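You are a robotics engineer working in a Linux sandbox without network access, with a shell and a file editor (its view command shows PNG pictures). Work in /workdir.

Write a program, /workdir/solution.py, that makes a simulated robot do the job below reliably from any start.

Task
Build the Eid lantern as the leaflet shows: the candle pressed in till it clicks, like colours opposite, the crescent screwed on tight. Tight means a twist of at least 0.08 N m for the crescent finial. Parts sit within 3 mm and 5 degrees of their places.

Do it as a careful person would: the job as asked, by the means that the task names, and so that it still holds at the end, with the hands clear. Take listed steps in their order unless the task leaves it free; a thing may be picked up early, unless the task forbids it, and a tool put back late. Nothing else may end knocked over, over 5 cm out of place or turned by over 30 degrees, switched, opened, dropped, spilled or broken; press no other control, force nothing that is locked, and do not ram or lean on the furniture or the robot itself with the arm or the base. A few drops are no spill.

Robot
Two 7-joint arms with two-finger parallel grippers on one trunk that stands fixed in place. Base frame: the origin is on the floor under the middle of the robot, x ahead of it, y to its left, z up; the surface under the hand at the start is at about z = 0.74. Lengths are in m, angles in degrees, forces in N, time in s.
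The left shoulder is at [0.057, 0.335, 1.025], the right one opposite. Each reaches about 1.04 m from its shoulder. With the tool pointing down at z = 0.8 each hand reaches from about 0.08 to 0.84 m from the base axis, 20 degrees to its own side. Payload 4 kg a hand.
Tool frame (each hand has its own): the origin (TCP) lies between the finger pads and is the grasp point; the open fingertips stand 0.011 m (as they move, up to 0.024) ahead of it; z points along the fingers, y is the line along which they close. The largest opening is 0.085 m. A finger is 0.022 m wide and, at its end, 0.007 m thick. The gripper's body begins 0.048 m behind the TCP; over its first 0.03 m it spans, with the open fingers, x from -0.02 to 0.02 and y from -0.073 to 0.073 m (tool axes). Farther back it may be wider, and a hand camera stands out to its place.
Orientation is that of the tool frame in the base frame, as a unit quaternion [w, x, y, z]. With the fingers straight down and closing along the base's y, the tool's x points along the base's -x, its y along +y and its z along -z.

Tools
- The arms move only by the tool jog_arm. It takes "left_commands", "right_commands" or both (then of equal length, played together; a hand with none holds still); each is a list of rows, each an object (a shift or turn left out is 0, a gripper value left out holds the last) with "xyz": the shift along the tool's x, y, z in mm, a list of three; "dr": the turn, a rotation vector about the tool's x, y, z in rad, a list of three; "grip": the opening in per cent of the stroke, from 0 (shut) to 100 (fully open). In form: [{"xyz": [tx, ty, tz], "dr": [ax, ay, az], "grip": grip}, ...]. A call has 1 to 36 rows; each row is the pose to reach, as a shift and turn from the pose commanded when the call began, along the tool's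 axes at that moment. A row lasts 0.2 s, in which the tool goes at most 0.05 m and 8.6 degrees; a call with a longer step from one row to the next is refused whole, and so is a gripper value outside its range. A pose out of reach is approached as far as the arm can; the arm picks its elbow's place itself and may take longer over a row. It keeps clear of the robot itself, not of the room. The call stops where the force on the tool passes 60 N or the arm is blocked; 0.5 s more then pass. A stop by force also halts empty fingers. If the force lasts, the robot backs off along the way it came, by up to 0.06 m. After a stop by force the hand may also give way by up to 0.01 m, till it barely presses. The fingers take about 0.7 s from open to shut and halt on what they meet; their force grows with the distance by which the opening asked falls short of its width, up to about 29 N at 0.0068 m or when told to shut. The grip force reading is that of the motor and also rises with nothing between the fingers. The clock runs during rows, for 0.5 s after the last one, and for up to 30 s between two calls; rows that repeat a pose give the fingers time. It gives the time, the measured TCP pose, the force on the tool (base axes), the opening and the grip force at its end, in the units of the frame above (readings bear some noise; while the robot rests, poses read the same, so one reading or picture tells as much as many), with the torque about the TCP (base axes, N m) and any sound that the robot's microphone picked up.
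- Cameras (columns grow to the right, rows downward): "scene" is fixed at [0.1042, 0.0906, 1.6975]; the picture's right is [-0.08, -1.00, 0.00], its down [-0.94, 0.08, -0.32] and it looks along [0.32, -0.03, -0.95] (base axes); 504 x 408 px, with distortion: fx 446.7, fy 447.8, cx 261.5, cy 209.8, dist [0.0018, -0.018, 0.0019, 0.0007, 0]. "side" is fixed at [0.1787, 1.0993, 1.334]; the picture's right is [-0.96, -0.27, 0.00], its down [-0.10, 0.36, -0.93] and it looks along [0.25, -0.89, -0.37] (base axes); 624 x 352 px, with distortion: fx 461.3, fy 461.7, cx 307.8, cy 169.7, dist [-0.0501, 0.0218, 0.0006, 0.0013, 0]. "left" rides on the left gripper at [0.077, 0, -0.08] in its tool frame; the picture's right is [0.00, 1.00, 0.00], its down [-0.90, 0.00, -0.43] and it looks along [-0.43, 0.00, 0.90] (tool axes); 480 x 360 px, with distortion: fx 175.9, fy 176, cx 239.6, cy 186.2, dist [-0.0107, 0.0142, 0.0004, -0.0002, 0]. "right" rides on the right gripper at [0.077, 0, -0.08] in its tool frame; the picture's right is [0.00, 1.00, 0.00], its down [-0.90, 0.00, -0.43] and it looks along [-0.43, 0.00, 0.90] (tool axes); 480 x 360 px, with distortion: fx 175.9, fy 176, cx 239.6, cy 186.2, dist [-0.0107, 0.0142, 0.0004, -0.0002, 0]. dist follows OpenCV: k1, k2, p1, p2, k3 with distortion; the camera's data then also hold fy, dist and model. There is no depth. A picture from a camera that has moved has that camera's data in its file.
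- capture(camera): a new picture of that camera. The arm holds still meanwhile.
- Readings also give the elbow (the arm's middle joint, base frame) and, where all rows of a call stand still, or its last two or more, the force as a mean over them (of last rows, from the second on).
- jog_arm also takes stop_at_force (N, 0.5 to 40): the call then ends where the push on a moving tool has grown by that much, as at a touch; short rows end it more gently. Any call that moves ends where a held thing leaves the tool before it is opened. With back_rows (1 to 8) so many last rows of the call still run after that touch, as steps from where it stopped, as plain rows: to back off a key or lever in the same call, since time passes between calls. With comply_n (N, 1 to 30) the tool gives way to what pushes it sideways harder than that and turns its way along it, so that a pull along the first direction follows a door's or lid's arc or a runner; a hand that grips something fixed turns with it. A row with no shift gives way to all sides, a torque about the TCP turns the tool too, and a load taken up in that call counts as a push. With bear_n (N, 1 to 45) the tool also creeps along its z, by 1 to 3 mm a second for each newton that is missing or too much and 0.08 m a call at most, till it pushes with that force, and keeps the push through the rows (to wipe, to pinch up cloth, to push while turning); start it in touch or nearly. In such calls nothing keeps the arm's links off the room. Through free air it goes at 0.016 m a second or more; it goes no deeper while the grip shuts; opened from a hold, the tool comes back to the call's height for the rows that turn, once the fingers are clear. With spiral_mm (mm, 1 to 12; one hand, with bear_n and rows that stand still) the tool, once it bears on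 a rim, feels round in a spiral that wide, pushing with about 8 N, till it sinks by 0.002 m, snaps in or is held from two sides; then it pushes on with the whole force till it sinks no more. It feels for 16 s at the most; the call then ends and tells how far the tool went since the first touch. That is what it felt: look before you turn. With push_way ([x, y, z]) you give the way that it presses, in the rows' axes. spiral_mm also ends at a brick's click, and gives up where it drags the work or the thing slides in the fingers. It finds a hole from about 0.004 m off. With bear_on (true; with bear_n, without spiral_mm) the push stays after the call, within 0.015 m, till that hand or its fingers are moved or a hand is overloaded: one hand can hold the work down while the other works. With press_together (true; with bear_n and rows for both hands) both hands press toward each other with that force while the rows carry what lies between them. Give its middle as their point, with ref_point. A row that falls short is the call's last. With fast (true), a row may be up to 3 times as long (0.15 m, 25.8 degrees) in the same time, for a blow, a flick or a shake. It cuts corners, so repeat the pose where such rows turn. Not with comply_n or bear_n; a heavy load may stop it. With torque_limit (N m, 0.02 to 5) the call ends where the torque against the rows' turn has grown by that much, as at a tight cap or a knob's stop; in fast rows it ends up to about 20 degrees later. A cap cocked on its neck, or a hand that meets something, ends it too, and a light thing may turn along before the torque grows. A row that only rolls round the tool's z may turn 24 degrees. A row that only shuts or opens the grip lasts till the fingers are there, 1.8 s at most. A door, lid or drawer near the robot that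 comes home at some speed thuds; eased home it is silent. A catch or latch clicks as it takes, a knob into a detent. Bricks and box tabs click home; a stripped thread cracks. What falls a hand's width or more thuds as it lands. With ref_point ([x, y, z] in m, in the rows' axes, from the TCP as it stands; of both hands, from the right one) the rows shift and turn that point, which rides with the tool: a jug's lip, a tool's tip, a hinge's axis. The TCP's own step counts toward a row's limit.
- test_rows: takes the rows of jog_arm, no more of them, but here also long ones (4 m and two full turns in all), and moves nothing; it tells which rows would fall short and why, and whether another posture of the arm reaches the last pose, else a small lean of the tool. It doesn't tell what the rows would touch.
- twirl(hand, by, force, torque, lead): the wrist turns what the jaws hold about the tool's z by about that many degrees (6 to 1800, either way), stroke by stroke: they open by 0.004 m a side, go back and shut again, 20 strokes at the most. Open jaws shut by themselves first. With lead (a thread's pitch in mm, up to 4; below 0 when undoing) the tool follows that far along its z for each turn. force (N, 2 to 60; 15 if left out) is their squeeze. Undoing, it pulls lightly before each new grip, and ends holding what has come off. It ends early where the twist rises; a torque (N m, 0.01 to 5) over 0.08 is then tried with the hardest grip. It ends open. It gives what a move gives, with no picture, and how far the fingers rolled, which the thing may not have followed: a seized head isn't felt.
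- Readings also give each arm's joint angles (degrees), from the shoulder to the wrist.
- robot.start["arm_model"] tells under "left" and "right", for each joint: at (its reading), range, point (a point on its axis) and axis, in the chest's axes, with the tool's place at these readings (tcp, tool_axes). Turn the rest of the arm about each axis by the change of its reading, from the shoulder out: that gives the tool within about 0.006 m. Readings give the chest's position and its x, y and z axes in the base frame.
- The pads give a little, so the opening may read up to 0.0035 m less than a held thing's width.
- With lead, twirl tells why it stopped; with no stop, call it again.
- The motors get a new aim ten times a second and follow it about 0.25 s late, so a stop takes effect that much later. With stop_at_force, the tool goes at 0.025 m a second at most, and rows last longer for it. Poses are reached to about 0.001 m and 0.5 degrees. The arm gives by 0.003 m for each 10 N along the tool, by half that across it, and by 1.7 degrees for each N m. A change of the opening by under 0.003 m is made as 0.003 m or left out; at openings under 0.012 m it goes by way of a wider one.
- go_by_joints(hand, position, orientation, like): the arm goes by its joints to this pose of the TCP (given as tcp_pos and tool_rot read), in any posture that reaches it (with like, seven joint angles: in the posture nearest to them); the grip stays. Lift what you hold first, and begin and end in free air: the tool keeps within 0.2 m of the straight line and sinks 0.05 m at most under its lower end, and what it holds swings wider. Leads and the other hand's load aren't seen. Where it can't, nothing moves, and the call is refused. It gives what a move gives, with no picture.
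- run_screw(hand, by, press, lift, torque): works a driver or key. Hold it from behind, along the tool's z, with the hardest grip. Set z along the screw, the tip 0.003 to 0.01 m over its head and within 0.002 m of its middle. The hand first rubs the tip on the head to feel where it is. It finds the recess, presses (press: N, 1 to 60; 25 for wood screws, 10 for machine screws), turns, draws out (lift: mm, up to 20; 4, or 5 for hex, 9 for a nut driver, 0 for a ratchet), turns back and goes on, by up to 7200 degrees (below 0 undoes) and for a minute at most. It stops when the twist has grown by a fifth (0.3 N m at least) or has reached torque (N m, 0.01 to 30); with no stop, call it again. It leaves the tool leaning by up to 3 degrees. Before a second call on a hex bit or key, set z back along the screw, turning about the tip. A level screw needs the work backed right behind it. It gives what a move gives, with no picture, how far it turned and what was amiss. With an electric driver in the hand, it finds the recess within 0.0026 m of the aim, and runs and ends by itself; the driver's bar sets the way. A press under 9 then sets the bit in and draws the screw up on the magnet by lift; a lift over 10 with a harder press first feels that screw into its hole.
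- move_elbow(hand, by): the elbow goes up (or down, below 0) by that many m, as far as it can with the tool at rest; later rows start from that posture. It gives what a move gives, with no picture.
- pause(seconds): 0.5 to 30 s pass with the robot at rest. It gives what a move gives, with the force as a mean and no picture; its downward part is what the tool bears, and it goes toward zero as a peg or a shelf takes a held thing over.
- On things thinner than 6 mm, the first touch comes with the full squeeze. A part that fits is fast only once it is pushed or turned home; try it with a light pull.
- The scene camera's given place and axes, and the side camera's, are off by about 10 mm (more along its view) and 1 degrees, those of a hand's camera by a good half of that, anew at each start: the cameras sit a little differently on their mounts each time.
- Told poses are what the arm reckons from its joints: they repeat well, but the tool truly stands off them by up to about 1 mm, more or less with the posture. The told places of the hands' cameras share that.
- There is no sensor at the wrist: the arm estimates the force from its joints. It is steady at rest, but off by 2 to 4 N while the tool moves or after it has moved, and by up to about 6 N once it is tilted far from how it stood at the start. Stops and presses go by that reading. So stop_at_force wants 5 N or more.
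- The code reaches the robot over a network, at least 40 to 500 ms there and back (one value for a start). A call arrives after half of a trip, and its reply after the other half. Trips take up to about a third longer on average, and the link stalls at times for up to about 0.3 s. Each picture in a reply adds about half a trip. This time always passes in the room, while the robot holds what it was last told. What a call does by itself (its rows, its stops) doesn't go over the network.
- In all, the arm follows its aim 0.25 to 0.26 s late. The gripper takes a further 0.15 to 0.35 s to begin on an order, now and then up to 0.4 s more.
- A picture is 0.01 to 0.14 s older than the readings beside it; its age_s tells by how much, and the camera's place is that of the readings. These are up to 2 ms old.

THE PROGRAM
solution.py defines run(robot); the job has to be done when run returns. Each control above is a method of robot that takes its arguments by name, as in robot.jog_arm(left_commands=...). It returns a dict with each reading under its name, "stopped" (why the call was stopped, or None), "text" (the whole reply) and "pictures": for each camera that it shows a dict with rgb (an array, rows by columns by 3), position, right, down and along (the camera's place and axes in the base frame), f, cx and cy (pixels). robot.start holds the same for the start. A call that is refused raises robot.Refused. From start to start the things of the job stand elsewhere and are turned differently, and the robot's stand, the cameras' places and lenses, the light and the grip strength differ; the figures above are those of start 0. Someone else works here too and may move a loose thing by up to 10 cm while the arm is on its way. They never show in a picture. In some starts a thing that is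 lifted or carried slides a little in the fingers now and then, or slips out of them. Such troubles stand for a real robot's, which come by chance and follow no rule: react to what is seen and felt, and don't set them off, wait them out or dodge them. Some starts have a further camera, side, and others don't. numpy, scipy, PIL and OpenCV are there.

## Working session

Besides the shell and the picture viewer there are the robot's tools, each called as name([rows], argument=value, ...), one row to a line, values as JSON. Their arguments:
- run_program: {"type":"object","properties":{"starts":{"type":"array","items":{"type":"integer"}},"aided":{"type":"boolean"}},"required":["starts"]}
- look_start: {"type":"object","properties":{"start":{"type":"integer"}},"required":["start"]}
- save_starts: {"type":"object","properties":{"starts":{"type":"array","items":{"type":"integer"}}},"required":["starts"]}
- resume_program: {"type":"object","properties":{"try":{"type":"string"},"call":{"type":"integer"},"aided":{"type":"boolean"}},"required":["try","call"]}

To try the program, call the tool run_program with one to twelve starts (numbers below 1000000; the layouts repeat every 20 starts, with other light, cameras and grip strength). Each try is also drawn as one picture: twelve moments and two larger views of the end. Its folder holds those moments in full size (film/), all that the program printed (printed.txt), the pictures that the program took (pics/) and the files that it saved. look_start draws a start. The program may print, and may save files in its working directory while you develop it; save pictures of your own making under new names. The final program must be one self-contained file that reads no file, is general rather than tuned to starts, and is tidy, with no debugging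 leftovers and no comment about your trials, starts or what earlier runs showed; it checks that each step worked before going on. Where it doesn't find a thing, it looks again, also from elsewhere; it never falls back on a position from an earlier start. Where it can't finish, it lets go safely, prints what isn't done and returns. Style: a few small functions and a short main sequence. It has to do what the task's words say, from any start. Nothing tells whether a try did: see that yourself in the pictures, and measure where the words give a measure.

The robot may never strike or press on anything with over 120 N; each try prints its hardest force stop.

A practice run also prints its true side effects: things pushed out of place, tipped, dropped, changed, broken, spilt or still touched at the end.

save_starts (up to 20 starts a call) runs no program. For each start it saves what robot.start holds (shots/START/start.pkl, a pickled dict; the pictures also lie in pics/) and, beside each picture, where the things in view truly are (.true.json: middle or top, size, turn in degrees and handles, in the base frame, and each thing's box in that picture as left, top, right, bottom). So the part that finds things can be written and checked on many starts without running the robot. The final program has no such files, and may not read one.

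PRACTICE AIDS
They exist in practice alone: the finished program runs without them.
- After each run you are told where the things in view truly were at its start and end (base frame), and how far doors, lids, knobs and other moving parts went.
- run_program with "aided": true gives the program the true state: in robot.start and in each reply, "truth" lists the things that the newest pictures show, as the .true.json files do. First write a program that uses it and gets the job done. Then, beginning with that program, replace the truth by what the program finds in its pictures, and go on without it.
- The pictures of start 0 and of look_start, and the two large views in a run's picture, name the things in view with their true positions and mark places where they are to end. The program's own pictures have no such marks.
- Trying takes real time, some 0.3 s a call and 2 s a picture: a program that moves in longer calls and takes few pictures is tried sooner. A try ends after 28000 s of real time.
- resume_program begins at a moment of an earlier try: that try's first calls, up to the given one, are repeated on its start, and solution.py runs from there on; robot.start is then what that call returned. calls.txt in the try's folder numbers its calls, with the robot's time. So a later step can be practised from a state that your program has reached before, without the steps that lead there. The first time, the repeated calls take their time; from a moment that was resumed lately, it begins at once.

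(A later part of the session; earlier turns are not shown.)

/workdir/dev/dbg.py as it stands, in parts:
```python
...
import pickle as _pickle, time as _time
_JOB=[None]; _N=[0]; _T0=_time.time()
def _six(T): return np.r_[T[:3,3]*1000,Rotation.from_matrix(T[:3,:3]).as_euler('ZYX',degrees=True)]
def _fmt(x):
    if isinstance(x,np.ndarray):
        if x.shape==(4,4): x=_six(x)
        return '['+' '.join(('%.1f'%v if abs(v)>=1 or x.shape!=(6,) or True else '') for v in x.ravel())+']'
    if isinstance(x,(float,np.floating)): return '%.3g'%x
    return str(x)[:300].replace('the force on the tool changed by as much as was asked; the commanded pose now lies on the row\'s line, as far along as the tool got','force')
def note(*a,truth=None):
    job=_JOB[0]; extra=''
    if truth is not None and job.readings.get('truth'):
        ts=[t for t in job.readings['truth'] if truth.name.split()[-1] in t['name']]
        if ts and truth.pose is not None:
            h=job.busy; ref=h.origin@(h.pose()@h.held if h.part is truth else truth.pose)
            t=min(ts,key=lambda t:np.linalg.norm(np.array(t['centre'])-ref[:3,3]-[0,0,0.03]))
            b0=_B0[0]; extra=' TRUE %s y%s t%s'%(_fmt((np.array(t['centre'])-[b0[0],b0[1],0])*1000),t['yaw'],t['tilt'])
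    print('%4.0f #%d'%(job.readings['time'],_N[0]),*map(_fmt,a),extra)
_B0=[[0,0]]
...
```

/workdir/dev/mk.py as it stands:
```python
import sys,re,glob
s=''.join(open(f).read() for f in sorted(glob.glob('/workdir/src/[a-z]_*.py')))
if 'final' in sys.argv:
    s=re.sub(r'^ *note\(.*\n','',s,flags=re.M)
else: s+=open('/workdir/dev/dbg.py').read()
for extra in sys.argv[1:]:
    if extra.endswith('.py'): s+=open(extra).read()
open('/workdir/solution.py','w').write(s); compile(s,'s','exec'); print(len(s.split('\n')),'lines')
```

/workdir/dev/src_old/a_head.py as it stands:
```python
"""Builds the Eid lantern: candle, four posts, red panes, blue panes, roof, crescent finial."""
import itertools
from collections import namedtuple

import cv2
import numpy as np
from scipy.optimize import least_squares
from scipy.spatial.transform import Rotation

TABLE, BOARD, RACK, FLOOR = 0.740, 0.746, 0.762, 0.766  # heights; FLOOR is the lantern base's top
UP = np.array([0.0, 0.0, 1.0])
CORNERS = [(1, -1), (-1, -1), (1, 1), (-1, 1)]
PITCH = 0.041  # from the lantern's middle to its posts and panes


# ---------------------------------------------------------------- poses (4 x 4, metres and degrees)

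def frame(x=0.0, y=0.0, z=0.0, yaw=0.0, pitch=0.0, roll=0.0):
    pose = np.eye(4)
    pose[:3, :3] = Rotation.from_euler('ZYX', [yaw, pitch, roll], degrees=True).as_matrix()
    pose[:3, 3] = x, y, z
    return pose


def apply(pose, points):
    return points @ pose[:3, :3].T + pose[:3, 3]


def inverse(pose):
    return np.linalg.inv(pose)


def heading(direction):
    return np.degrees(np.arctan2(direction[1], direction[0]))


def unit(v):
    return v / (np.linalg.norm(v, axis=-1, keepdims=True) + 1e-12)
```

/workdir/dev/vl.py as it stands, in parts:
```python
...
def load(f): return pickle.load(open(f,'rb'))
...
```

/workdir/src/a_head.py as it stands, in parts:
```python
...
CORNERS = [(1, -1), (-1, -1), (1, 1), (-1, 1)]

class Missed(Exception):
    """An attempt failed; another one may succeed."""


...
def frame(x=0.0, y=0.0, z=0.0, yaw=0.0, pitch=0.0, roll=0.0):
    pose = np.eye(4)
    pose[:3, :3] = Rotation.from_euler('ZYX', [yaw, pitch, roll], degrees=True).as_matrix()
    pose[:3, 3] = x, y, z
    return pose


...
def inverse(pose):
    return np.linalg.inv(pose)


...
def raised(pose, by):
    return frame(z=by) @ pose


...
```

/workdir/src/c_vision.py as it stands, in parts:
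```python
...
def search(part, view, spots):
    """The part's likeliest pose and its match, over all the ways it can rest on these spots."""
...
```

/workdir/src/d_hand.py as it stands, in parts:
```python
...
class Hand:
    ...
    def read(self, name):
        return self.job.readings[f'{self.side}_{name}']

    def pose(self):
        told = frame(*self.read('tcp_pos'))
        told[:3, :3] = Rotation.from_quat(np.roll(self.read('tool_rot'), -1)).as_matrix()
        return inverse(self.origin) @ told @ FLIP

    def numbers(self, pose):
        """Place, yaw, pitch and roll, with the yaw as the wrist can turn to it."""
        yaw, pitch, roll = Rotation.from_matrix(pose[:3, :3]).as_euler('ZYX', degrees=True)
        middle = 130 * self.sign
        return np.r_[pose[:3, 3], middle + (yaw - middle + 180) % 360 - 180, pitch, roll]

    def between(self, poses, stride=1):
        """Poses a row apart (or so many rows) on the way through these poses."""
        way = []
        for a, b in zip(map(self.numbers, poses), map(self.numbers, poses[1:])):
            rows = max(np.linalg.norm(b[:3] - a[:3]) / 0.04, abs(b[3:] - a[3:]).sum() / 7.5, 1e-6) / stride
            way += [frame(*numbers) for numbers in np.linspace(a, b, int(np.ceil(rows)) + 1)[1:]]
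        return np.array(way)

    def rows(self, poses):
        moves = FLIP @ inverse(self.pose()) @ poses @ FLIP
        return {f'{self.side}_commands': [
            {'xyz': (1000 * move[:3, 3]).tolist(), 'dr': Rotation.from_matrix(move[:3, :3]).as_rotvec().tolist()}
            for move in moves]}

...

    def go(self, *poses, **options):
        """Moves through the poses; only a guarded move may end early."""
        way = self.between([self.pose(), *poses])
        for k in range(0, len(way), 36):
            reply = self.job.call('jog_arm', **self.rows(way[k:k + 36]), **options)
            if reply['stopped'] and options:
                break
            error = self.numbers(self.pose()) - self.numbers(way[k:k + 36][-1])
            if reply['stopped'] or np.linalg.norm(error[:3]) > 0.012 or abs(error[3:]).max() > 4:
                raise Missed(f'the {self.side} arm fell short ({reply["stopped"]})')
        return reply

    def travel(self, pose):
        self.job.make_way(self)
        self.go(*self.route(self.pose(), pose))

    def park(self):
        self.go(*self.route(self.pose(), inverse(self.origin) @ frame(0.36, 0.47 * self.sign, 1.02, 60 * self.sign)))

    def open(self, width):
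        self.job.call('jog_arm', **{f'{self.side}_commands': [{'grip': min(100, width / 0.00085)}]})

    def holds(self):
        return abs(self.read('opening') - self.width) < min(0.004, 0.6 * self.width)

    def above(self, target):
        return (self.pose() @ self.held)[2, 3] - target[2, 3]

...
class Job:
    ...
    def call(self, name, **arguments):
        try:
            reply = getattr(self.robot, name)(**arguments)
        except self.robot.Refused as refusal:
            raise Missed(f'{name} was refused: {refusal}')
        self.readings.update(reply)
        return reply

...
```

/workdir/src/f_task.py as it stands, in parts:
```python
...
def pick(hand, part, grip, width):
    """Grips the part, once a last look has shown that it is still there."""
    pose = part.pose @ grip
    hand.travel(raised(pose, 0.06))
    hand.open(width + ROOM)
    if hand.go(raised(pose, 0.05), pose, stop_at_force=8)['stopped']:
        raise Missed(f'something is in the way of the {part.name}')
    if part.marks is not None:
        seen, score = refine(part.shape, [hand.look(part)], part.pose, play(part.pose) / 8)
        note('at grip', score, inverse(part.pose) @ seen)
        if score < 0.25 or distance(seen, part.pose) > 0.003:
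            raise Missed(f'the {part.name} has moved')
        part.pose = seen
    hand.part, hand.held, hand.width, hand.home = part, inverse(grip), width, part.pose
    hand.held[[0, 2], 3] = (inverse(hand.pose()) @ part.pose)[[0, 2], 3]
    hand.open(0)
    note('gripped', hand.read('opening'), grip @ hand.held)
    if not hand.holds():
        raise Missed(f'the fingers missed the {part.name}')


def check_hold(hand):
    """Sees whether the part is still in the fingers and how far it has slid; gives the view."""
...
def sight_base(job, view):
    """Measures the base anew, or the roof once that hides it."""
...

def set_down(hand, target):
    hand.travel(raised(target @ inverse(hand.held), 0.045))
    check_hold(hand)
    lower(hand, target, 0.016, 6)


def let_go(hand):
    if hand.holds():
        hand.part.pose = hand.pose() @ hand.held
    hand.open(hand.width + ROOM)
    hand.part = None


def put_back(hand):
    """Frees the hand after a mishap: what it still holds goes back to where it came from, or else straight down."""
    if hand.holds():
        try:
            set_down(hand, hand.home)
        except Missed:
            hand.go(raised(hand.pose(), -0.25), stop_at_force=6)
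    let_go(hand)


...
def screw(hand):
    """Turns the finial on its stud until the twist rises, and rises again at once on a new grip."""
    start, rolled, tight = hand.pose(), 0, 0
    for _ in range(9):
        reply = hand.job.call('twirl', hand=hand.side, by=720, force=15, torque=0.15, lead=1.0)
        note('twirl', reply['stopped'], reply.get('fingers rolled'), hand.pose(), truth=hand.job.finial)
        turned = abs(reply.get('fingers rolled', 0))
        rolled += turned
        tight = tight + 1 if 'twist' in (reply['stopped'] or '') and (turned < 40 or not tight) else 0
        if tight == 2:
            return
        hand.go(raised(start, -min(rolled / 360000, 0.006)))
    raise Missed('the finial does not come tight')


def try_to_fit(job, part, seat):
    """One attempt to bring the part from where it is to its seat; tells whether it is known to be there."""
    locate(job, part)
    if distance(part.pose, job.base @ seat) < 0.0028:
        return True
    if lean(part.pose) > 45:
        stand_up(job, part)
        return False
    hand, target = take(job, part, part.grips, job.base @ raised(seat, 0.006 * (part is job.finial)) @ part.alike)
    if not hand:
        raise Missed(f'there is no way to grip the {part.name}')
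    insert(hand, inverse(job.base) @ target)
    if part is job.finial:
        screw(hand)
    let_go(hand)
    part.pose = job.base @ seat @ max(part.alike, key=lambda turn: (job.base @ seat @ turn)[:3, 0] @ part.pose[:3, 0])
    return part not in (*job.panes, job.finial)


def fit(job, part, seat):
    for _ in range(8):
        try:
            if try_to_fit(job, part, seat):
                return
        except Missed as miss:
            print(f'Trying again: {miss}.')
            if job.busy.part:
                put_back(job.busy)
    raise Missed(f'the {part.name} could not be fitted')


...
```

```bash
cd /workdir && cat > dev/sub.py <<'E'
def sub(f,*pairs):
    f='/workdir/src/'+f; s=open(f).read()
    for old,new in pairs:
        assert s.count(old)==1,(s.count(old),old)
        s=s.replace(old,new)
    open(f,'w').write(s)
def func(f,name,new):
    import re
    f='/workdir/src/'+f; s=open(f).read()
    m=re.search(r'^def %s\(.*?(?=^def |^class |^# ---|\Z)'%name,s,flags=re.S|re.M); assert m,name
    s=s[:m.start()]+(new.strip('\n')+'\n\n\n' if new else '')+s[m.end():]
    open(f,'w').write(s)
E
cp -r src src_015 && python3 - <<'E'
import sys; sys.path.insert(0,'dev')
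from sub import *
sub('d_hand.py',('''    def go(self, *poses, **options):
        """Moves through the poses; only a guarded move may end early."""
        way = self.between([self.pose(), *poses])
        for k in range(0, len(way), 36):
            reply = self.job.call('jog_arm', **self.rows(way[k:k + 36]), **options)
            if reply['stopped'] and options:
                break
            error = self.numbers(self.pose()) - self.numbers(way[k:k + 36][-1])
            if reply['stopped'] or np.linalg.norm(error[:3]) > 0.012 or abs(error[3:]).max() > 4:
                raise Missed(f'the {self.side} arm fell short ({reply["stopped"]})')
        return reply
''','''    def go(self, *poses):
        way = self.between([self.pose(), *poses])
        for k in range(0, len(way), 36):
            stopped = self.job.call('jog_arm', **self.rows(way[k:k + 36]))['stopped']
            error = self.numbers(self.pose()) - self.numbers(way[k:k + 36][-1])
            if stopped or np.linalg.norm(error[:3]) > 0.012 or abs(error[3:]).max() > 4:
                raise Missed(f'the {self.side} arm stopped short ({stopped})')

    def feel(self, pose, force, step=0.02):
        """Moves toward the pose, so far with each row, until it meets the force."""
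        return self.job.call('jog_arm', **self.rows(self.between([self.pose(), pose], step / 0.04)[:36]), stop_at_force=force)
'''))
sub('f_task.py',("if hand.go(raised(pose, 0.05), pose, stop_at_force=8)['stopped']:","if hand.feel(pose, 8)['stopped']:"),
("hand.go(raised(hand.pose(), -0.25), stop_at_force=6)","hand.feel(raised(hand.pose(), -0.25), 6)"),
("insert(hand, inverse(job.base) @ target)","insert(hand, target)"))
func('f_task.py','lower','''
def lower(hand, target, height, force, step=0.02):
    """Lowers the held part, without turning it, to a height over the target or until it meets the force."""
    shift = (raised(target, height) - hand.pose() @ hand.held)[:3, 3]
    reply = hand.feel(frame(*shift) @ hand.pose(), force, step)
    note('lower', height * 1000, inverse(target) @ hand.pose() @ hand.held, bool(reply['stopped']), 'snap' in reply['text'], hand.read('contact_force'), truth=hand.part)
    return reply
''')
func('f_task.py','insert','''
def enter(hand, target, depth):
    """Brings the held part past the rim over a place in the jig; gives that place as last seen."""
    job, place = hand.job, inverse(hand.job.base) @ target
    for x, y in [(0, 0), (0, 0), *CORNERS]:
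        hand.travel(raised(target @ inverse(hand.held), depth + 0.025))
        view = check_hold(hand)
        if hand.part is not job.roof and np.linalg.norm(place[:2, 3]) < 0.1:
            sight_base(job, view)
        target = job.base @ place
        aim = frame(0.0012 * x, 0.0012 * y) @ target
        if not lower(hand, aim, depth + 0.004, 6)['stopped']:
            lower(hand, aim, depth - 0.005, 6, 0.001)
        if hand.above(target) < depth - 0.002:
            return target
        note('RIM')
    raise Missed(f'the {hand.part.name} does not go in')


def insert(hand, target):
    """Presses the held part into its seat."""
    part = hand.part
    target, slack = enter(hand, target, part.depth), 0.003 if part.marks is not None else 0.025
    for force in (part.push, part.push + 5, part.push + 10):
        reply = lower(hand, target, -0.004 - 0.0004 * force, force)
        if hand.above(target) > slack:
            check_hold(hand)
        if hand.holds() and hand.above(target) < slack and (part is not hand.job.candle or 'snap' in reply['text']):
            return
        note('PUSH AGAIN')
    if not hand.holds() or hand.above(target) > slack:
        let_go(hand)
        raise Stuck(f'the {part.name} does not go home')
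''')
func('f_task.py','set_down','''
def set_down(hand, target):
    lower(hand, enter(hand, target, 0.016), -0.005, 6, 0.002)
''')
sub('a_head.py',('''class Missed(Exception):
    """An attempt failed; another one may succeed."""
''','''class Stuck(Exception):
    """The job cannot go on."""


class Missed(Stuck):
    """An attempt failed; another one may succeed."""
'''))
sub('f_task.py',('''    start, rolled, tight = hand.pose(), 0, 0
''','''    start, wrist, rolled, tight = hand.pose(), hand.read('joint angles')[6], 0, 0
'''),('''        if tight == 2:
            return
        hand.go(raised(start, -min(rolled / 360000, 0.006)))
''','''        back = hand.sign * (hand.read('joint angles')[6] - wrist)
        hand.job.call('jog_arm', **hand.rows([hand.pose() @ frame(yaw=yaw) for yaw in np.linspace(0, back, 16)]))
        hand.go(raised(start, -min(rolled / 360000, 0.006)))
        if tight == 2:
            return
'''),('''    except Missed as miss:
        print(f'The lantern is not finished: {miss}.')
    if job.busy:
        job.busy.park()
''','''    except Stuck as miss:
        print(f'The lantern is not finished: {miss}.')
    if job.busy:
        job.busy.park()
'''),('''            print(f'Trying again: {miss}.')
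''','''            note('MISS', miss)
'''),('for _ in range(8):','for _ in range(4):'))
s=open('dev/dbg.py').read()
s=s.replace("*map(_fmt,a),extra)","*map(_fmt,a),extra,file=_LOG,flush=True)").replace("_JOB=[None];","_LOG=open('log.txt','w'); _JOB=[None];")
s=s.replace("    if isinstance(x,np.ndarray):\n","    if isinstance(x,list): x=np.array(x,float)\n    if isinstance(x,np.ndarray):\n")
open('dev/dbg.py','w').write(s)
E
python3 dev/mk.py
```

```text
945 lines
```

run_program(starts=[1,2,3,4,6,7,8,9], aided=true)

```text
start 1: the program ran to its end; ended at 660 s after 291 calls; force stops 0; side effects: none; picture: runs/019_start1/film.png
truly, at the start (base frame, m): corner post middle [0.422, 0.177, 0.812], turned -90.0 degrees; corner post middle [0.422, 0.112, 0.812], turned -90.0 degrees; corner post middle [0.492, 0.177, 0.812], turned -90.0 degrees; corner post middle [0.492, 0.112, 0.812], turned -90.0 degrees; red window pane middle [0.422, -0.263, 0.797], turned -90.0 degrees; blue window pane middle [0.422, -0.363, 0.797], turned -90.0 degrees; red window pane middle [0.492, -0.363, 0.797], turned -90.0 degrees; blue window pane middle [0.492, -0.263, 0.797], turned -90.0 degrees; lantern roof middle [0.281, 0.06, 0.778], turned 86.0 degrees; battery candle middle [0.26, -0.284, 0.764], turned -62.0 degrees; crescent finial middle [0.268, -0.149, 0.759], turned 16.0 degrees; leaflet middle [0.698, -0.105, 0.873], turned -102.0 degrees; lantern base middle [0.417, -0.093, 0.759], turned -90.0 degrees; lantern jig middle [0.377, -0.093, 0.751], turned -90.0 degrees
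truly, at the end (base frame, m): corner post middle [0.458, -0.053, 0.816], turned -90.0 degrees; corner post middle [0.457, -0.135, 0.816], turned -90.0 degrees; corner post middle [0.376, -0.051, 0.816], turned -91.0 degrees; corner post middle [0.375, -0.133, 0.816], turned -90.0 degrees; red window pane middle [0.457, -0.094, 0.817], turned -91.0 degrees; blue window pane middle [0.416, -0.134, 0.817], turned 179.0 degrees; red window pane middle [0.375, -0.092, 0.817], turned -91.0 degrees; blue window pane middle [0.417, -0.052, 0.817], turned 179.0 degrees; lantern roof middle [0.416, -0.093, 0.902], turned 90.0 degrees; battery candle middle [0.416, -0.093, 0.785], turned -57.0 degrees; crescent finial middle [0.416, -0.093, 0.945], turned -59.0 degrees
The lantern is built.

start 2: the program ran to its end; ended at 736 s after 315 calls; force stops 0; side effects: none; picture: runs/019_start2/film.png
truly, at the start (base frame, m): corner post middle [0.472, 0.227, 0.812], turned -90.0 degrees; corner post middle [0.472, 0.162, 0.812], turned -90.0 degrees; corner post middle [0.542, 0.227, 0.812], turned -90.0 degrees; corner post middle [0.542, 0.162, 0.812], turned -90.0 degrees; red window pane middle [0.472, -0.213, 0.797], turned -90.0 degrees; blue window pane middle [0.472, -0.313, 0.797], turned -90.0 degrees; red window pane middle [0.542, -0.313, 0.797], turned -90.0 degrees; blue window pane middle [0.542, -0.213, 0.797], turned -90.0 degrees; lantern roof middle [0.293, 0.202, 0.778], turned -82.0 degrees; battery candle middle [0.306, -0.332, 0.764], turned 70.0 degrees; crescent finial middle [0.339, 0.014, 0.759], turned 19.0 degrees; lantern base middle [0.467, -0.043, 0.759], turned -90.0 degrees; lantern jig middle [0.427, -0.043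, 0.751], turned -90.0 degrees; leaflet middle [0.766, -0.025, 0.873], turned -105.0 degrees
truly, at the end (base frame, m): corner post middle [0.508, -0.002, 0.816], turned -90.0 degrees; corner post middle [0.508, -0.084, 0.816], turned -90.0 degrees; corner post middle [0.426, -0.001, 0.816], turned -90.0 degrees; corner post middle [0.425, -0.083, 0.816], turned -90.0 degrees; red window pane middle [0.508, -0.043, 0.817], turned -90.0 degrees; blue window pane middle [0.467, -0.084, 0.817], turned -180.0 degrees; red window pane middle [0.426, -0.043, 0.817], turned -90.0 degrees; blue window pane middle [0.467, -0.002, 0.817], turned 180.0 degrees; lantern roof middle [0.467, -0.043, 0.902], turned -90.0 degrees; battery candle middle [0.467, -0.043, 0.785], turned 63.0 degrees; crescent finial middle [0.467, -0.043, 0.945], turned -61.0 degrees
The lantern is built.

start 3: the program ran to its end; ended at 333 s after 215 calls; force stops 0; side effects: none; picture: runs/019_start3/film.png
truly, at the start (base frame, m): corner post middle [0.522, 0.327, 0.812], turned -90.0 degrees; corner post middle [0.522, 0.262, 0.812], turned -90.0 degrees; corner post middle [0.592, 0.327, 0.812], turned -90.0 degrees; corner post middle [0.592, 0.262, 0.812], turned -90.0 degrees; red window pane middle [0.522, -0.113, 0.797], turned -90.0 degrees; blue window pane middle [0.522, -0.213, 0.797], turned -90.0 degrees; red window pane middle [0.592, -0.213, 0.797], turned -90.0 degrees; blue window pane middle [0.592, -0.113, 0.797], turned -90.0 degrees; lantern roof middle [0.396, 0.299, 0.778], turned -76.0 degrees; battery candle middle [0.459, -0.21, 0.764], turned 35.0 degrees; crescent finial middle [0.361, 0.136, 0.759], turned -106.0 degrees; lantern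 jig middle [0.477, 0.057, 0.751], turned -90.0 degrees; lantern base middle [0.517, 0.057, 0.759], turned -90.0 degrees; leaflet middle [0.799, -0.038, 0.873], turned -99.0 degrees
truly, at the end (base frame, m): corner post middle [0.557, 0.098, 0.816], turned -180.0 degrees; corner post middle [0.558, 0.017, 0.816], turned -90.0 degrees; corner post middle [0.475, 0.099, 0.816], turned -90.0 degrees; corner post middle [0.475, 0.017, 0.816], turned -90.0 degrees; red window pane middle [0.558, 0.058, 0.817], turned -90.0 degrees; blue window pane middle [0.522, -0.213, 0.797], turned -90.0 degrees; red window pane middle [0.475, 0.058, 0.817], turned -90.0 degrees; blue window pane middle [0.546, -0.114, 0.763], turned -90.0 degrees; lantern roof middle [0.396, 0.299, 0.778], turned -76.0 degrees; battery candle middle [0.517, 0.058, 0.785], turned 41.0 degrees; crescent finial middle [0.361, 0.137, 0.759], turned -106.0 degrees
The lantern is not finished: the blue pane could not be fitted.

start 4: the program ran to its end; ended at 702 s after 305 calls; force stops 0; side effects: none; picture: runs/019_start4/film.png
truly, at the start (base frame, m): corner post middle [0.472, 0.327, 0.812], turned -90.0 degrees; corner post middle [0.472, 0.262, 0.812], turned -90.0 degrees; corner post middle [0.542, 0.327, 0.812], turned -90.0 degrees; corner post middle [0.542, 0.262, 0.812], turned -90.0 degrees; red window pane middle [0.472, -0.113, 0.797], turned -90.0 degrees; blue window pane middle [0.472, -0.213, 0.797], turned -90.0 degrees; red window pane middle [0.542, -0.213, 0.797], turned -90.0 degrees; blue window pane middle [0.542, -0.113, 0.797], turned -90.0 degrees; lantern roof middle [0.387, 0.293, 0.778], turned -96.0 degrees; battery candle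 middle [0.346, -0.24, 0.764], turned -22.0 degrees; crescent finial middle [0.328, -0.161, 0.759], turned 57.0 degrees; lantern base middle [0.467, 0.057, 0.759], turned -90.0 degrees; lantern jig middle [0.427, 0.057, 0.751], turned -90.0 degrees; leaflet middle [0.769, 0.104, 0.873], turned -70.0 degrees
truly, at the end (base frame, m): corner post middle [0.508, 0.097, 0.816], turned 179.0 degrees; corner post middle [0.507, 0.015, 0.816], turned -90.0 degrees; corner post middle [0.426, 0.099, 0.816], turned -91.0 degrees; corner post middle [0.425, 0.016, 0.816], turned -90.0 degrees; red window pane middle [0.508, 0.056, 0.817], turned -91.0 degrees; blue window pane middle [0.466, 0.016, 0.817], turned 180.0 degrees; red window pane middle [0.425, 0.058, 0.817], turned -91.0 degrees; blue window pane middle [0.467, 0.098, 0.817], turned 179.0 degrees; lantern roof middle [0.466, 0.057, 0.902], turned -90.0 degrees; battery candle middle [0.466, 0.057, 0.785], turned -19.0 degrees; crescent finial middle [0.466, 0.057, 0.945], turned 120.0 degrees
The lantern is built.

start 6: the program ran to its end; ended at 801 s after 297 calls; force stops 0; side effects: none; picture: runs/019_start6/film.png
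truly, at the start (base frame, m): corner post middle [0.472, 0.277, 0.812], turned -90.0 degrees; corner post middle [0.472, 0.212, 0.812], turned -90.0 degrees; corner post middle [0.542, 0.277, 0.812], turned -90.0 degrees; corner post middle [0.542, 0.212, 0.812], turned -90.0 degrees; red window pane middle [0.472, -0.163, 0.797], turned -90.0 degrees; blue window pane middle [0.472, -0.263, 0.797], turned -90.0 degrees; red window pane middle [0.542, -0.263, 0.797], turned -90.0 degrees; blue window pane middle [0.542, -0.163, 0.797], turned -90.0 degrees; lantern roof middle [0.349, 0.177, 0.778], turned 150.0 degrees; battery candle middle [0.307, -0.278, 0.764], turned -137.0 degrees; crescent finial middle [0.408, -0.084, 0.759], turned 19.0 degrees; leaflet middle [0.743, -0.071, 0.873], turned -93.0 degrees; lantern base middle [0.467, 0.007, 0.759], turned -90.0 degrees; lantern jig middle [0.427, 0.007, 0.751], turned -90.0 degrees
truly, at the end (base frame, m): corner post middle [0.508, 0.047, 0.816], turned -91.0 degrees; corner post middle [0.507, -0.035, 0.816], turned -90.0 degrees; corner post middle [0.425, 0.049, 0.816], turned -91.0 degrees; corner post middle [0.424, -0.033, 0.816], turned -90.0 degrees; red window pane middle [0.507, 0.007, 0.817], turned -90.0 degrees; blue window pane middle [0.466, -0.034, 0.817], turned 180.0 degrees; red window pane middle [0.425, 0.008, 0.817], turned -91.0 degrees; blue window pane middle [0.467, 0.048, 0.817], turned 179.0 degrees; lantern roof middle [0.466, 0.007, 0.903], turned 179.0 degrees; battery candle middle [0.466, 0.007, 0.785], turned -136.0 degrees; crescent finial middle [0.466, 0.007, 0.945], turned 119.0 degrees
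The lantern is built.

start 7: the program ran to its end; ended at 709 s after 317 calls; force stops 0; side effects: none; picture: runs/019_start7/film.png
truly, at the start (base frame, m): corner post middle [0.572, 0.227, 0.812], turned -90.0 degrees; corner post middle [0.572, 0.162, 0.812], turned -90.0 degrees; corner post middle [0.642, 0.227, 0.812], turned -90.0 degrees; corner post middle [0.642, 0.162, 0.812], turned -90.0 degrees; red window pane middle [0.572, -0.213, 0.797], turned -90.0 degrees; blue window pane middle [0.572, -0.313, 0.797], turned -90.0 degrees; red window pane middle [0.642, -0.313, 0.797], turned -90.0 degrees; blue window pane middle [0.642, -0.213, 0.797], turned -90.0 degrees; lantern roof middle [0.398, 0.086, 0.778], turned -96.0 degrees; battery candle middle [0.401, -0.255, 0.764], turned -68.0 degrees; crescent finial middle [0.498, -0.281, 0.759], turned 30.0 degrees; lantern base middle [0.567, -0.043, 0.759], turned -90.0 degrees; lantern jig middle [0.527, -0.043, 0.751], turned -90.0 degrees; leaflet middle [0.871, -0.148, 0.873], turned -76.0 degrees
truly, at the end (base frame, m): corner post middle [0.609, -0.002, 0.816], turned -90.0 degrees; corner post middle [0.608, -0.084, 0.816], turned -91.0 degrees; corner post middle [0.527, -0.001, 0.816], turned -90.0 degrees; corner post middle [0.526, -0.084, 0.816], turned -90.0 degrees; red window pane middle [0.608, -0.043, 0.817], turned -91.0 degrees; blue window pane middle [0.567, -0.084, 0.817], turned 179.0 degrees; red window pane middle [0.526, -0.042, 0.817], turned -91.0 degrees; blue window pane middle [0.568, -0.002, 0.817], turned 179.0 degrees; lantern roof middle [0.567, -0.043, 0.902], turned -90.0 degrees; battery candle middle [0.567, -0.043,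 0.785], turned -62.0 degrees; crescent finial middle [0.567, -0.043, 0.945], turned -118.0 degrees
The lantern is built.

start 8: the program ran to its end; ended at 712 s after 317 calls; force stops 0; side effects: none; picture: runs/019_start8/film.png
truly, at the start (base frame, m): corner post middle [0.422, 0.327, 0.812], turned -90.0 degrees; corner post middle [0.422, 0.262, 0.812], turned -90.0 degrees; corner post middle [0.492, 0.327, 0.812], turned -90.0 degrees; corner post middle [0.492, 0.262, 0.812], turned -90.0 degrees; red window pane middle [0.422, -0.113, 0.797], turned -90.0 degrees; blue window pane middle [0.422, -0.213, 0.797], turned -90.0 degrees; red window pane middle [0.492, -0.213, 0.797], turned -90.0 degrees; blue window pane middle [0.492, -0.113, 0.797], turned -90.0 degrees; lantern roof middle [0.288, 0.191, 0.778], turned 175.0 degrees; battery candle middle [0.274, -0.024, 0.764], turned 0.0 degrees; crescent finial middle [0.329, -0.233, 0.759], turned 33.0 degrees; lantern base middle [0.417, 0.057, 0.759], turned -90.0 degrees; leaflet middle [0.718, 0.02, 0.873], turned -79.0 degrees; lantern jig middle [0.377, 0.057, 0.751], turned -90.0 degrees
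truly, at the end (base frame, m): corner post middle [0.458, 0.098, 0.816], turned -90.0 degrees; corner post middle [0.458, 0.016, 0.816], turned -90.0 degrees; corner post middle [0.376, 0.098, 0.816], turned -90.0 degrees; corner post middle [0.376, 0.016, 0.816], turned -90.0 degrees; red window pane middle [0.458, 0.057, 0.817], turned -90.0 degrees; blue window pane middle [0.417, 0.016, 0.817], turned -180.0 degrees; red window pane middle [0.376, 0.057, 0.817], turned -90.0 degrees; blue window pane middle [0.417, 0.098, 0.817], turned 180.0 degrees; lantern roof middle [0.417, 0.057, 0.903], turned -180.0 degrees; battery candle middle [0.417, 0.057, 0.785], turned 3.0 degrees; crescent finial middle [0.417, 0.057, 0.945], turned 61.0 degrees
The lantern is built.

start 9: the program ran to its end; ended at 900 s after 333 calls; force stops 0; side effects: none; picture: runs/019_start9/film.png
truly, at the start (base frame, m): corner post middle [0.522, 0.277, 0.812], turned -90.0 degrees; corner post middle [0.522, 0.212, 0.812], turned -90.0 degrees; corner post middle [0.592, 0.277, 0.812], turned -90.0 degrees; corner post middle [0.592, 0.212, 0.812], turned -90.0 degrees; red window pane middle [0.522, -0.163, 0.797], turned -90.0 degrees; blue window pane middle [0.522, -0.263, 0.797], turned -90.0 degrees; red window pane middle [0.592, -0.263, 0.797], turned -90.0 degrees; blue window pane middle [0.592, -0.163, 0.797], turned -90.0 degrees; lantern roof middle [0.365, 0.233, 0.778], turned 140.0 degrees; battery candle middle [0.456, -0.139, 0.764], turned -152.0 degrees; crescent finial middle [0.302, -0.181, 0.753], turned -37.0 degrees; lantern jig middle [0.477, 0.007, 0.751], turned -90.0 degrees; lantern base middle [0.517, 0.007, 0.759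], turned -90.0 degrees; leaflet middle [0.81, -0.086, 0.873], turned -98.0 degrees
truly, at the end (base frame, m): corner post middle [0.559, 0.048, 0.816], turned 180.0 degrees; corner post middle [0.558, -0.034, 0.816], turned -90.0 degrees; corner post middle [0.477, 0.048, 0.816], turned -90.0 degrees; corner post middle [0.476, -0.033, 0.816], turned -90.0 degrees; red window pane middle [0.559, 0.007, 0.817], turned -90.0 degrees; blue window pane middle [0.517, -0.034, 0.817], turned 180.0 degrees; red window pane middle [0.476, 0.007, 0.817], turned -90.0 degrees; blue window pane middle [0.518, 0.048, 0.817], turned 180.0 degrees; lantern roof middle [0.517, 0.007, 0.902], turned 179.0 degrees; battery candle middle [0.517, 0.007, 0.785], turned -146.0 degrees; crescent finial middle [0.517, 0.007, 0.945], turned 118.0 degrees
The lantern is not finished: the finial could not be fitted.
```

```bash
cd /workdir; for s in 1 2 3 4 6 7 8 9; do echo == $s; grep -E "MISS|RIM|AGAIN" runs/019_start$s/log.txt | cut -c1-190; done; echo; grep -B3 -A3 "left the tool" runs/019_start3/log.txt | cut -c1-200; tail -32 runs/019_start9/log.txt | cut -c1-200
```

```text
== 1
== 2
 504 #76 PUSH AGAIN 
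 505 #77 PUSH AGAIN 
== 3
 294 #50 MISS the right arm stopped short (stopped in row 4 (right hand): the held thing left the tool; the commanded pose is now the measured one) 
 310 #52 MISS the right arm stopped short (stopped in row 5 (right hand): the held thing left the tool; the commanded pose is now the measured one) 
 321 #56 MISS the blue pane is not to be found 
 329 #60 MISS the blue pane is not to be found 
== 4
 358 #56 MISS the right arm stopped short (stopped in row 5 (right hand): the held thing left the tool; the commanded pose is now the measured one) 
== 6
 478 #63 RIM 
== 7
 113 #21 MISS the right arm stopped short (None) 
== 8
== 9
 510 #66 MISS the right arm stopped short (stopped in row 7 (right hand): the held thing left the tool; the commanded pose is now the measured one) 

 284 #50 inspect blue pane 0.407 [74.8 -170.8 746.0 90.0 0.0 0.0]  TRUE [75.0 -170.0 797.0] y-90.0 t0
 284 #50 plan blue pane right 15 [-90.0 0.0 0.0] [-0.0 0.0 0.9 -180.1 0.0 0.0] True 
 292 #50 gripped 0.0027 [-0.4 0.0 0.8 0.0 0.0 0.0] 
 294 #50 MISS the right arm stopped short (stopped in row 4 (right hand): the held thing left the tool; the commanded pose is now the measured one) 
 300 #52 inspect blue pane 0.422 [76.7 -170.2 746.0 90.0 0.0 0.0]  TRUE [76.0 -169.0 797.0] y-90.0 t2
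 300 #52 plan blue pane right 15 [-90.0 0.0 0.0] [-0.0 0.0 0.9 -180.1 0.0 0.0] True 
 309 #52 gripped 0.0027 [-0.2 0.0 0.5 0.0 0.0 0.0] 
 310 #52 MISS the right arm stopped short (stopped in row 5 (right hand): the held thing left the tool; the commanded pose is now the measured one) 
 317 #54 inspect blue pane -0.0896 [75.0 -174.5 746.0 90.0 0.0 0.0]  TRUE [29.0 -171.0 763.0] y-90.0 t90
 321 #56 inspect blue pane -0.086 [76.0 -175.8 746.0 90.0 0.0 0.0]  TRUE [29.0 -171.0 763.0] y-90.0 t90
 321 #56 MISS the blue pane is not to be found 
 568 #74 gripped 0.0259 [0.0 0.4 -0.5 0.0 0.0 0.0] 
 572 #75 hold 0.579 0.579 [0.9 -1.0 -0.0 -0.0 0.0 -0.0]  TRUE [-150.0 165.0 800.0] y0.0 t90
 575 #75 lower 20 [0.5 19.9 -0.2 0.2 -0.2 -0.1] False False [-0.6 0.0 -0.8]  TRUE [-150.0 165.0 780.0] y0.0 t90
 578 #75 lower 11 [-0.7 11.2 -0.2 0.2 -0.2 -0.1] False False [-1.3 0.1 -0.2]  TRUE [-149.0 165.0 771.0] y0.0 t90
 580 #75 lower -5 [0.7 -0.9 -0.4 0.2 -0.2 -0.1] True False [-1.2 0.4 0.1]  TRUE [-151.0 165.0 759.0] y0.0 t90
 591 #77 tilted 0.661 [-151.1 146.3 757.8 179.4 7.4 85.4] 
 591 #77 inspect finial 0.655 [-151.3 146.2 759.0 179.3 0.0 90.0]  TRUE [-152.0 165.0 759.0] y0.0 t90
 591 #77 plan finial left 2.86 [269.3 -28.0 0.0] [-0.1 0.2 0.8 90.0 62.0 0.0] False 
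 591 #77 plan finial left 2.86 [269.3 -28.0 0.0] [-0.1 0.2 0.8 60.0 62.0 -0.0] False 
 591 #77 plan finial left 2.86 [269.3 -28.0 0.0] [-0.1 0.0 0.8 90.0 62.0 0.0] False 
 591 #77 plan finial left 2.83 [269.3 -28.0 0.0] [-0.1 0.2 0.8 30.0 62.0 0.0] True 
 604 #78 at grip 0.403 [-0.2 -0.0 1.0 0.0 -1.2 0.0] 
 606 #78 gripped 0.0256 [-0.0 -0.2 2.0 0.0 0.0 -0.0] 
 619 #79 hold 0.574 0.574 [-0.4 -0.0 3.0 0.0 0.0 0.0]  TRUE [-153.0 158.0 806.0] y113.0 t1
 621 #79 lower 20 [0.1 -0.5 20.5 0.2 -0.2 -0.1] False False [-0.7 0.6 -2.3]  TRUE [-152.0 158.0 783.0] y113.0 t1
 624 #79 lower 11 [-0.1 0.5 10.9 0.2 -0.2 -0.2] False False [-1.3 0.0 -3.5]  TRUE [-152.0 159.0 773.0] y113.0 t1
 627 #79 lower -5 [-0.4 0.0 2.7 0.1 -0.1 -0.0] True False [-2.4 0.8 -1.7]  TRUE [-152.0 159.0 765.0] y113.0 t1
 639 #81 tilted 0.715 [-151.6 159.5 746.0 112.8 -1.5 -1.1] 
 639 #81 inspect finial 0.714 [-151.7 159.0 746.0 113.3 0.0 0.0]  TRUE [-152.0 159.0 765.0] y113.0 t0
 639 #81 plan finial left 10.7 [113.3 0.0 0.0] [0.0 0.0 1.0 119.9 0.0 0.0] True 
 647 #82 at grip 0.702 [0.4 0.2 0.0 -1.0 0.0 0.0] 
 650 #82 gripped 0.0259 [0.5 0.0 0.1 0.0 0.0 0.0] 
 654 #83 hold 0.662 0.662 [-0.0 -0.0 0.5 -0.0 0.0 0.0]  TRUE [1.0 1.0 984.0] y119.0 t0
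 654 #83 base now 0.633 [0.2 -0.2 -0.0 0.3 0.0 0.0] 
 656 #83 lower 12 [0.3 -0.3 11.8 -0.4 0.0 0.0] False False [0.2 -1.3 0.2]  TRUE [0.0 0.0 962.0] y119.0 t0
 659 #83 lower 3 [-0.7 -0.4 3.7 -0.4 0.2 0.0] False False [-1.4 -0.6 -0.2]  TRUE [1.0 0.0 954.0] y119.0 t0
 660 #83 lower -6.4 [-0.4 0.1 0.5 -0.4 0.3 -0.0] True False [-0.6 0.0 0.1]  TRUE [0.0 -1.0 951.0] y119.0 t0
 720 #83 twirl None 720 [0.4 -1.2 955.7 120.0 -0.6 0.5]  TRUE [1.0 0.0 949.0] y125.0 t0
 785 #83 twirl None 720 [0.3 0.2 956.3 119.7 0.8 -0.5]  TRUE [1.0 0.0 947.0] y131.0 t0
 853 #83 twirl None 720 [2.3 0.0 953.2 120.2 0.3 -0.2]  TRUE [1.0 0.0 945.0] y138.0 t0
 871 #83 twirl the twist at the wrist rose to the torque asked for 12 [0.3 -0.9 952.4 99.1 0.3 -0.2]  TRUE [0.0 0.0 945.0] y118.0 t0
 889 #83 twirl the twist at the wrist rose to the torque asked for 2 [0.4 -1.4 952.5 111.3 0.2 -0.1]  TRUE [0.0 0.0 945.0] y118.0 t0
```

```bash
cd /workdir && grep -B3 -A4 "left the tool" runs/019_start4/log.txt | cut -c1-200; echo; grep -B4 -A8 "left the tool" runs/019_start9/log.txt | cut -c1-200; echo; grep -B8 -A6 "PUSH AGAIN" runs/019_start2/log.txt | cut -c1-200;  echo; grep -B6 -A6 "RIM" runs/019_start6/log.txt | cut -c1-200; echo;  grep -B3 -A3 "MISS" runs/019_start7/log.txt | cut -c1-200
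```

```text
 349 #56 inspect blue pane 0.623 [5.9 -269.8 746.0 90.0 0.0 0.0]  TRUE [5.0 -270.0 797.0] y-90.0 t0
 349 #56 plan blue pane right 15 [-90.0 0.0 0.0] [0.0 -0.0 0.9 -180.1 0.0 0.0] True 
 356 #56 gripped 0.0027 [0.0 -0.0 0.2 0.0 0.0 0.0] 
 358 #56 MISS the right arm stopped short (stopped in row 5 (right hand): the held thing left the tool; the commanded pose is now the measured one) 
 364 #58 inspect blue pane 0.629 [3.1 -269.7 746.0 90.4 0.0 0.0]  TRUE [4.0 -270.0 797.0] y-90.0 t2
 364 #58 plan blue pane right 15 [-89.6 0.0 0.0] [0.0 -0.0 0.9 -180.1 0.0 0.0] True 
 372 #58 gripped 0.0032 [0.3 -0.0 0.9 0.0 0.0 0.0] 
 376 #59 base now 0.348 [-0.1 0.1 -0.0 -0.1 0.0 0.0] 

 490 #65 inspect finial 0.523 [-203.3 -174.5 753.0 -38.6 0.0 90.0]  TRUE [-215.0 -188.0 753.0] y-37.0 t90
 490 #65 plan finial right 15 [-128.6 0.0 0.0] [-0.1 -0.2 0.8 -120.0 0.0 0.0] True 
 504 #66 at grip 0.69 [-1.0 0.0 -0.3 0.0 1.7 0.0] 
 507 #66 gripped 0.0256 [-0.0 0.7 0.2 0.0 0.0 0.0] 
 510 #66 MISS the right arm stopped short (stopped in row 7 (right hand): the held thing left the tool; the commanded pose is now the measured one) 
 519 #68 tilted -0.000351 [-203.9 -173.6 753.0 -36.9 0.0 90.0] 
 519 #68 inspect finial -0.000351 [-203.9 -173.6 753.0 -36.9 0.0 90.0]  TRUE [-98.0 -133.0 756.0] y-55.0 t110
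 522 #69 survey 0 finial 0.63 [-113.0 -143.8 759.0 128.6 0.0 90.0] 
 528 #70 survey 1 finial 0.636 [-116.0 -143.1 759.0 120.3 0.0 90.0] 
 535 #71 survey 2 finial 0.482 [-111.3 -144.6 759.0 134.2 0.0 90.0] 
 548 #73 tilted 0.704 [-113.3 -142.0 762.8 123.2 5.9 110.3] 
 548 #73 inspect finial 0.644 [-113.3 -142.0 762.8 123.2 5.9 110.3]  TRUE [-98.0 -133.0 756.0] y-55.0 t110
 556 #73 plan finial left 15 [33.7 -4.7 -5.9] [-0.1 0.1 0.8 90.0 -25.0 0.0] True 

 493 #74 at grip 0.66 [1.1 -0.0 -0.0 -0.3 0.0 -0.0] 
 495 #74 gripped 0.0259 [1.1 -0.0 0.4 0.0 0.0 0.0] 
 498 #75 hold 0.652 0.652 [0.0 -0.4 -0.0 -0.0 0.0 0.0]  TRUE [0.0 4.0 983.0] y-60.0 t1
 498 #75 base now 0.69 [-1.1 1.1 0.0 0.0 0.0 0.0] 
 500 #75 lower 12 [0.8 -0.6 11.8 0.3 -0.3 -0.2] False False [0.2 -0.4 1.1]  TRUE [-1.0 2.0 961.0] y-60.0 t1
 503 #75 lower 3 [-0.6 0.2 4.6 0.3 -0.3 -0.2] False False [0.5 -0.7 3.3]  TRUE [-1.0 3.0 954.0] y-60.0 t1
 504 #75 lower -6.4 [-0.2 -0.2 4.2 0.3 -0.3 -0.2] True False [-0.4 -1.2 1.7]  TRUE [-2.0 3.0 954.0] y-60.0 t3
 504 #76 hold 0.626 0.626 [0.0 0.7 0.0 -0.0 0.0 -0.0]  TRUE [-2.0 4.0 954.0] y-60.0 t3
 504 #76 PUSH AGAIN 
 505 #76 lower -8.4 [-0.4 0.6 3.3 0.3 -0.3 -0.2] True False [0.4 -1.0 0.5]  TRUE [-1.0 3.0 955.0] y-61.0 t1
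 505 #77 hold 0.628 0.628 [0.0 -0.3 1.5 -0.0 0.0 0.0]  TRUE [-1.0 3.0 955.0] y-61.0 t1
 505 #77 PUSH AGAIN 
 507 #77 lower -10.4 [1.2 0.3 0.4 0.3 -0.8 0.0] False False [-1.3 1.0 15.8]  TRUE [0.0 1.0 951.0] y-61.0 t0
 557 #77 twirl None 720 [-2.5 0.5 955.5 -59.6 -1.3 0.1]  TRUE [0.0 1.0 949.0] y-57.0 t0
 622 #77 twirl None 720 [-1.4 2.3 955.6 120.2 1.2 -0.4]  TRUE [0.0 0.0 947.0] y-50.0 t0
 686 #77 twirl None 720 [1.9 0.7 952.9 120.6 0.9 0.6]  TRUE [0.0 1.0 945.0] y-43.0 t0
 703 #77 twirl the twist at the wrist rose to the torque asked for 12 [-1.0 1.8 950.4 98.5 0.5 0.0]  TRUE [0.0 0.0 945.0] y-61.0 t0
 721 #77 twirl the twist at the wrist rose to the torque asked for 9 [-1.3 1.6 951.0 107.8 0.9 -0.2]  TRUE [0.0 0.0 945.0] y-61.0 t0

 455 #61 plan roof left 15 [120.4 0.0 0.0] [-0.0 0.0 0.9 149.9 0.0 0.0] True 
 467 #62 at grip 0.52 [0.4 0.4 0.0 -0.2 0.0 0.0] 
 469 #62 gripped 0.0296 [-0.0 -0.1 0.4 -0.0 0.0 0.0] 
 473 #63 hold 0.49 0.534 [0.3 0.8 -0.0 0.2 0.0 0.0]  TRUE [1.0 1.0 938.0] y-179.0 t1
 475 #63 lower 14 [1.1 0.2 13.3 0.6 0.1 0.0] False False [-0.5 0.7 -1.1]  TRUE [0.0 1.0 915.0] y-179.0 t0
 478 #63 lower 5 [-0.4 -0.1 10.1 0.6 0.2 0.1] True False [0.0 -0.5 0.6]  TRUE [1.0 0.0 913.0] y-179.0 t1
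 478 #63 RIM 
 479 #64 hold 0.482 0.525 [-0.1 -0.3 -0.3 0.2 0.0 0.0]  TRUE [1.0 1.0 937.0] y180.0 t0
 482 #64 lower 14 [0.0 1.0 13.2 0.0 -0.1 0.2] False False [-1.5 0.0 -1.1]  TRUE [0.0 0.0 916.0] y180.0 t0
 485 #64 lower 5 [0.5 -0.2 5.5 0.0 -0.1 0.2] False False [-0.8 -0.3 -0.6]  TRUE [1.0 1.0 908.0] y180.0 t0
 486 #64 lower -8.8 [-1.0 -1.5 0.2 0.1 -0.2 -0.2] True False [-0.8 -0.7 1.2]  TRUE [2.0 -1.0 903.0] y180.0 t0
 500 #66 tilted 0.641 [-64.2 -72.3 756.8 19.0 4.3 84.6] 
 500 #66 inspect finial 0.629 [-64.2 -72.4 759.0 19.5 0.0 90.0]  TRUE [-58.0 -90.0 759.0] y19.0 t90

 102 #21 lower 10 [-0.3 -1.0 9.4 0.0 -0.1 0.1] False False [-0.9 -0.5 0.8]  TRUE [0.0 -1.0 794.0] y-61.0 t0
 105 #21 lower 1 [0.7 -0.3 1.7 0.0 -0.1 0.2] False False [-1.4 0.3 1.6]  TRUE [1.0 0.0 786.0] y-61.0 t0
 106 #21 lower -14 [0.5 0.2 0.2 0.1 -0.4 0.1] False True [-6.9 -5.2 24.7]  TRUE [1.0 0.0 784.0] y-61.0 t0
 113 #21 MISS the right arm stopped short (None) 
 121 #23 inspect post 0.584 [4.7 204.8 762.0 0.0 0.0 0.0]  TRUE [5.0 205.0 812.0] y-90.0 t0
 121 #23 plan post left 15 [90.0 15.0 0.0] [0.0 -0.0 0.9 90.0 15.0 -0.0] True 
 129 #24 at grip 0.547 [0.2 0.4 0.0 0.2 0.0 0.0] 
```

```bash
cd /workdir && cat dev/vv.py; python3 - <<'E'
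import pickle,numpy as np,cv2
ims=[]
for r,n in (('016_start1',44),('016_start1',48),('016_start7',80),('019_start3',54),('019_start3',55),('016_start5',57)):
    d=pickle.load(open(f'runs/{r}/v{n:03d}.pkl','rb')); ims.append(cv2.resize(d['pic']['rgb'],None,fx=1.3,fy=1.3,interpolation=cv2.INTER_CUBIC))
cv2.imwrite('v/m.png',np.vstack([np.hstack(ims[:3]),np.hstack(ims[3:])])[...,::-1])
E
```

```text
exec(open('/workdir/dev/vl.py').read())
def vload(run,n):
    d=load(glob.glob(f'/workdir/runs/{run}*/v{n:03d}.pkl')[0]); return d,View(d['pic'],d['mount'],d['origin'],d['screens'])
SH={'candle':CANDLE,'post':POST,'red pane':PANES[RED],'blue pane':PANES[BLUE],'pane':PANES[RED],'roof':ROOF,'finial':FINIAL}
if __name__=='__main__' and len(sys.argv)>2 and 'vv.py' in sys.argv[0]:
    ims=[]
    for n in sys.argv[2:]:
        d,v=vload(sys.argv[1],int(n.rstrip('fn')))
        if d['part'] and not n.endswith('f'):
            P=d['pose']@d['held'] if d['held'] is not None else d['part_pose']
            ims.append(overlay(v,v.bare(SH[d['part']],P),P,360,n,pad=14,dots=not n.endswith('n')))
        else:
            im=np.ascontiguousarray(d['pic']['rgb'][::-1,::-1,::-1]); cv2.putText(im,n,(3,12),0,0.42,(0,255,255),1); ims.append(im)
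    w=max(i.shape[1] for i in ims); sheet([cv2.copyMakeBorder(i,0,0,0,w-i.shape[1],0) for i in ims],min(len(ims),1900//w),'/workdir/v/m.png')
```

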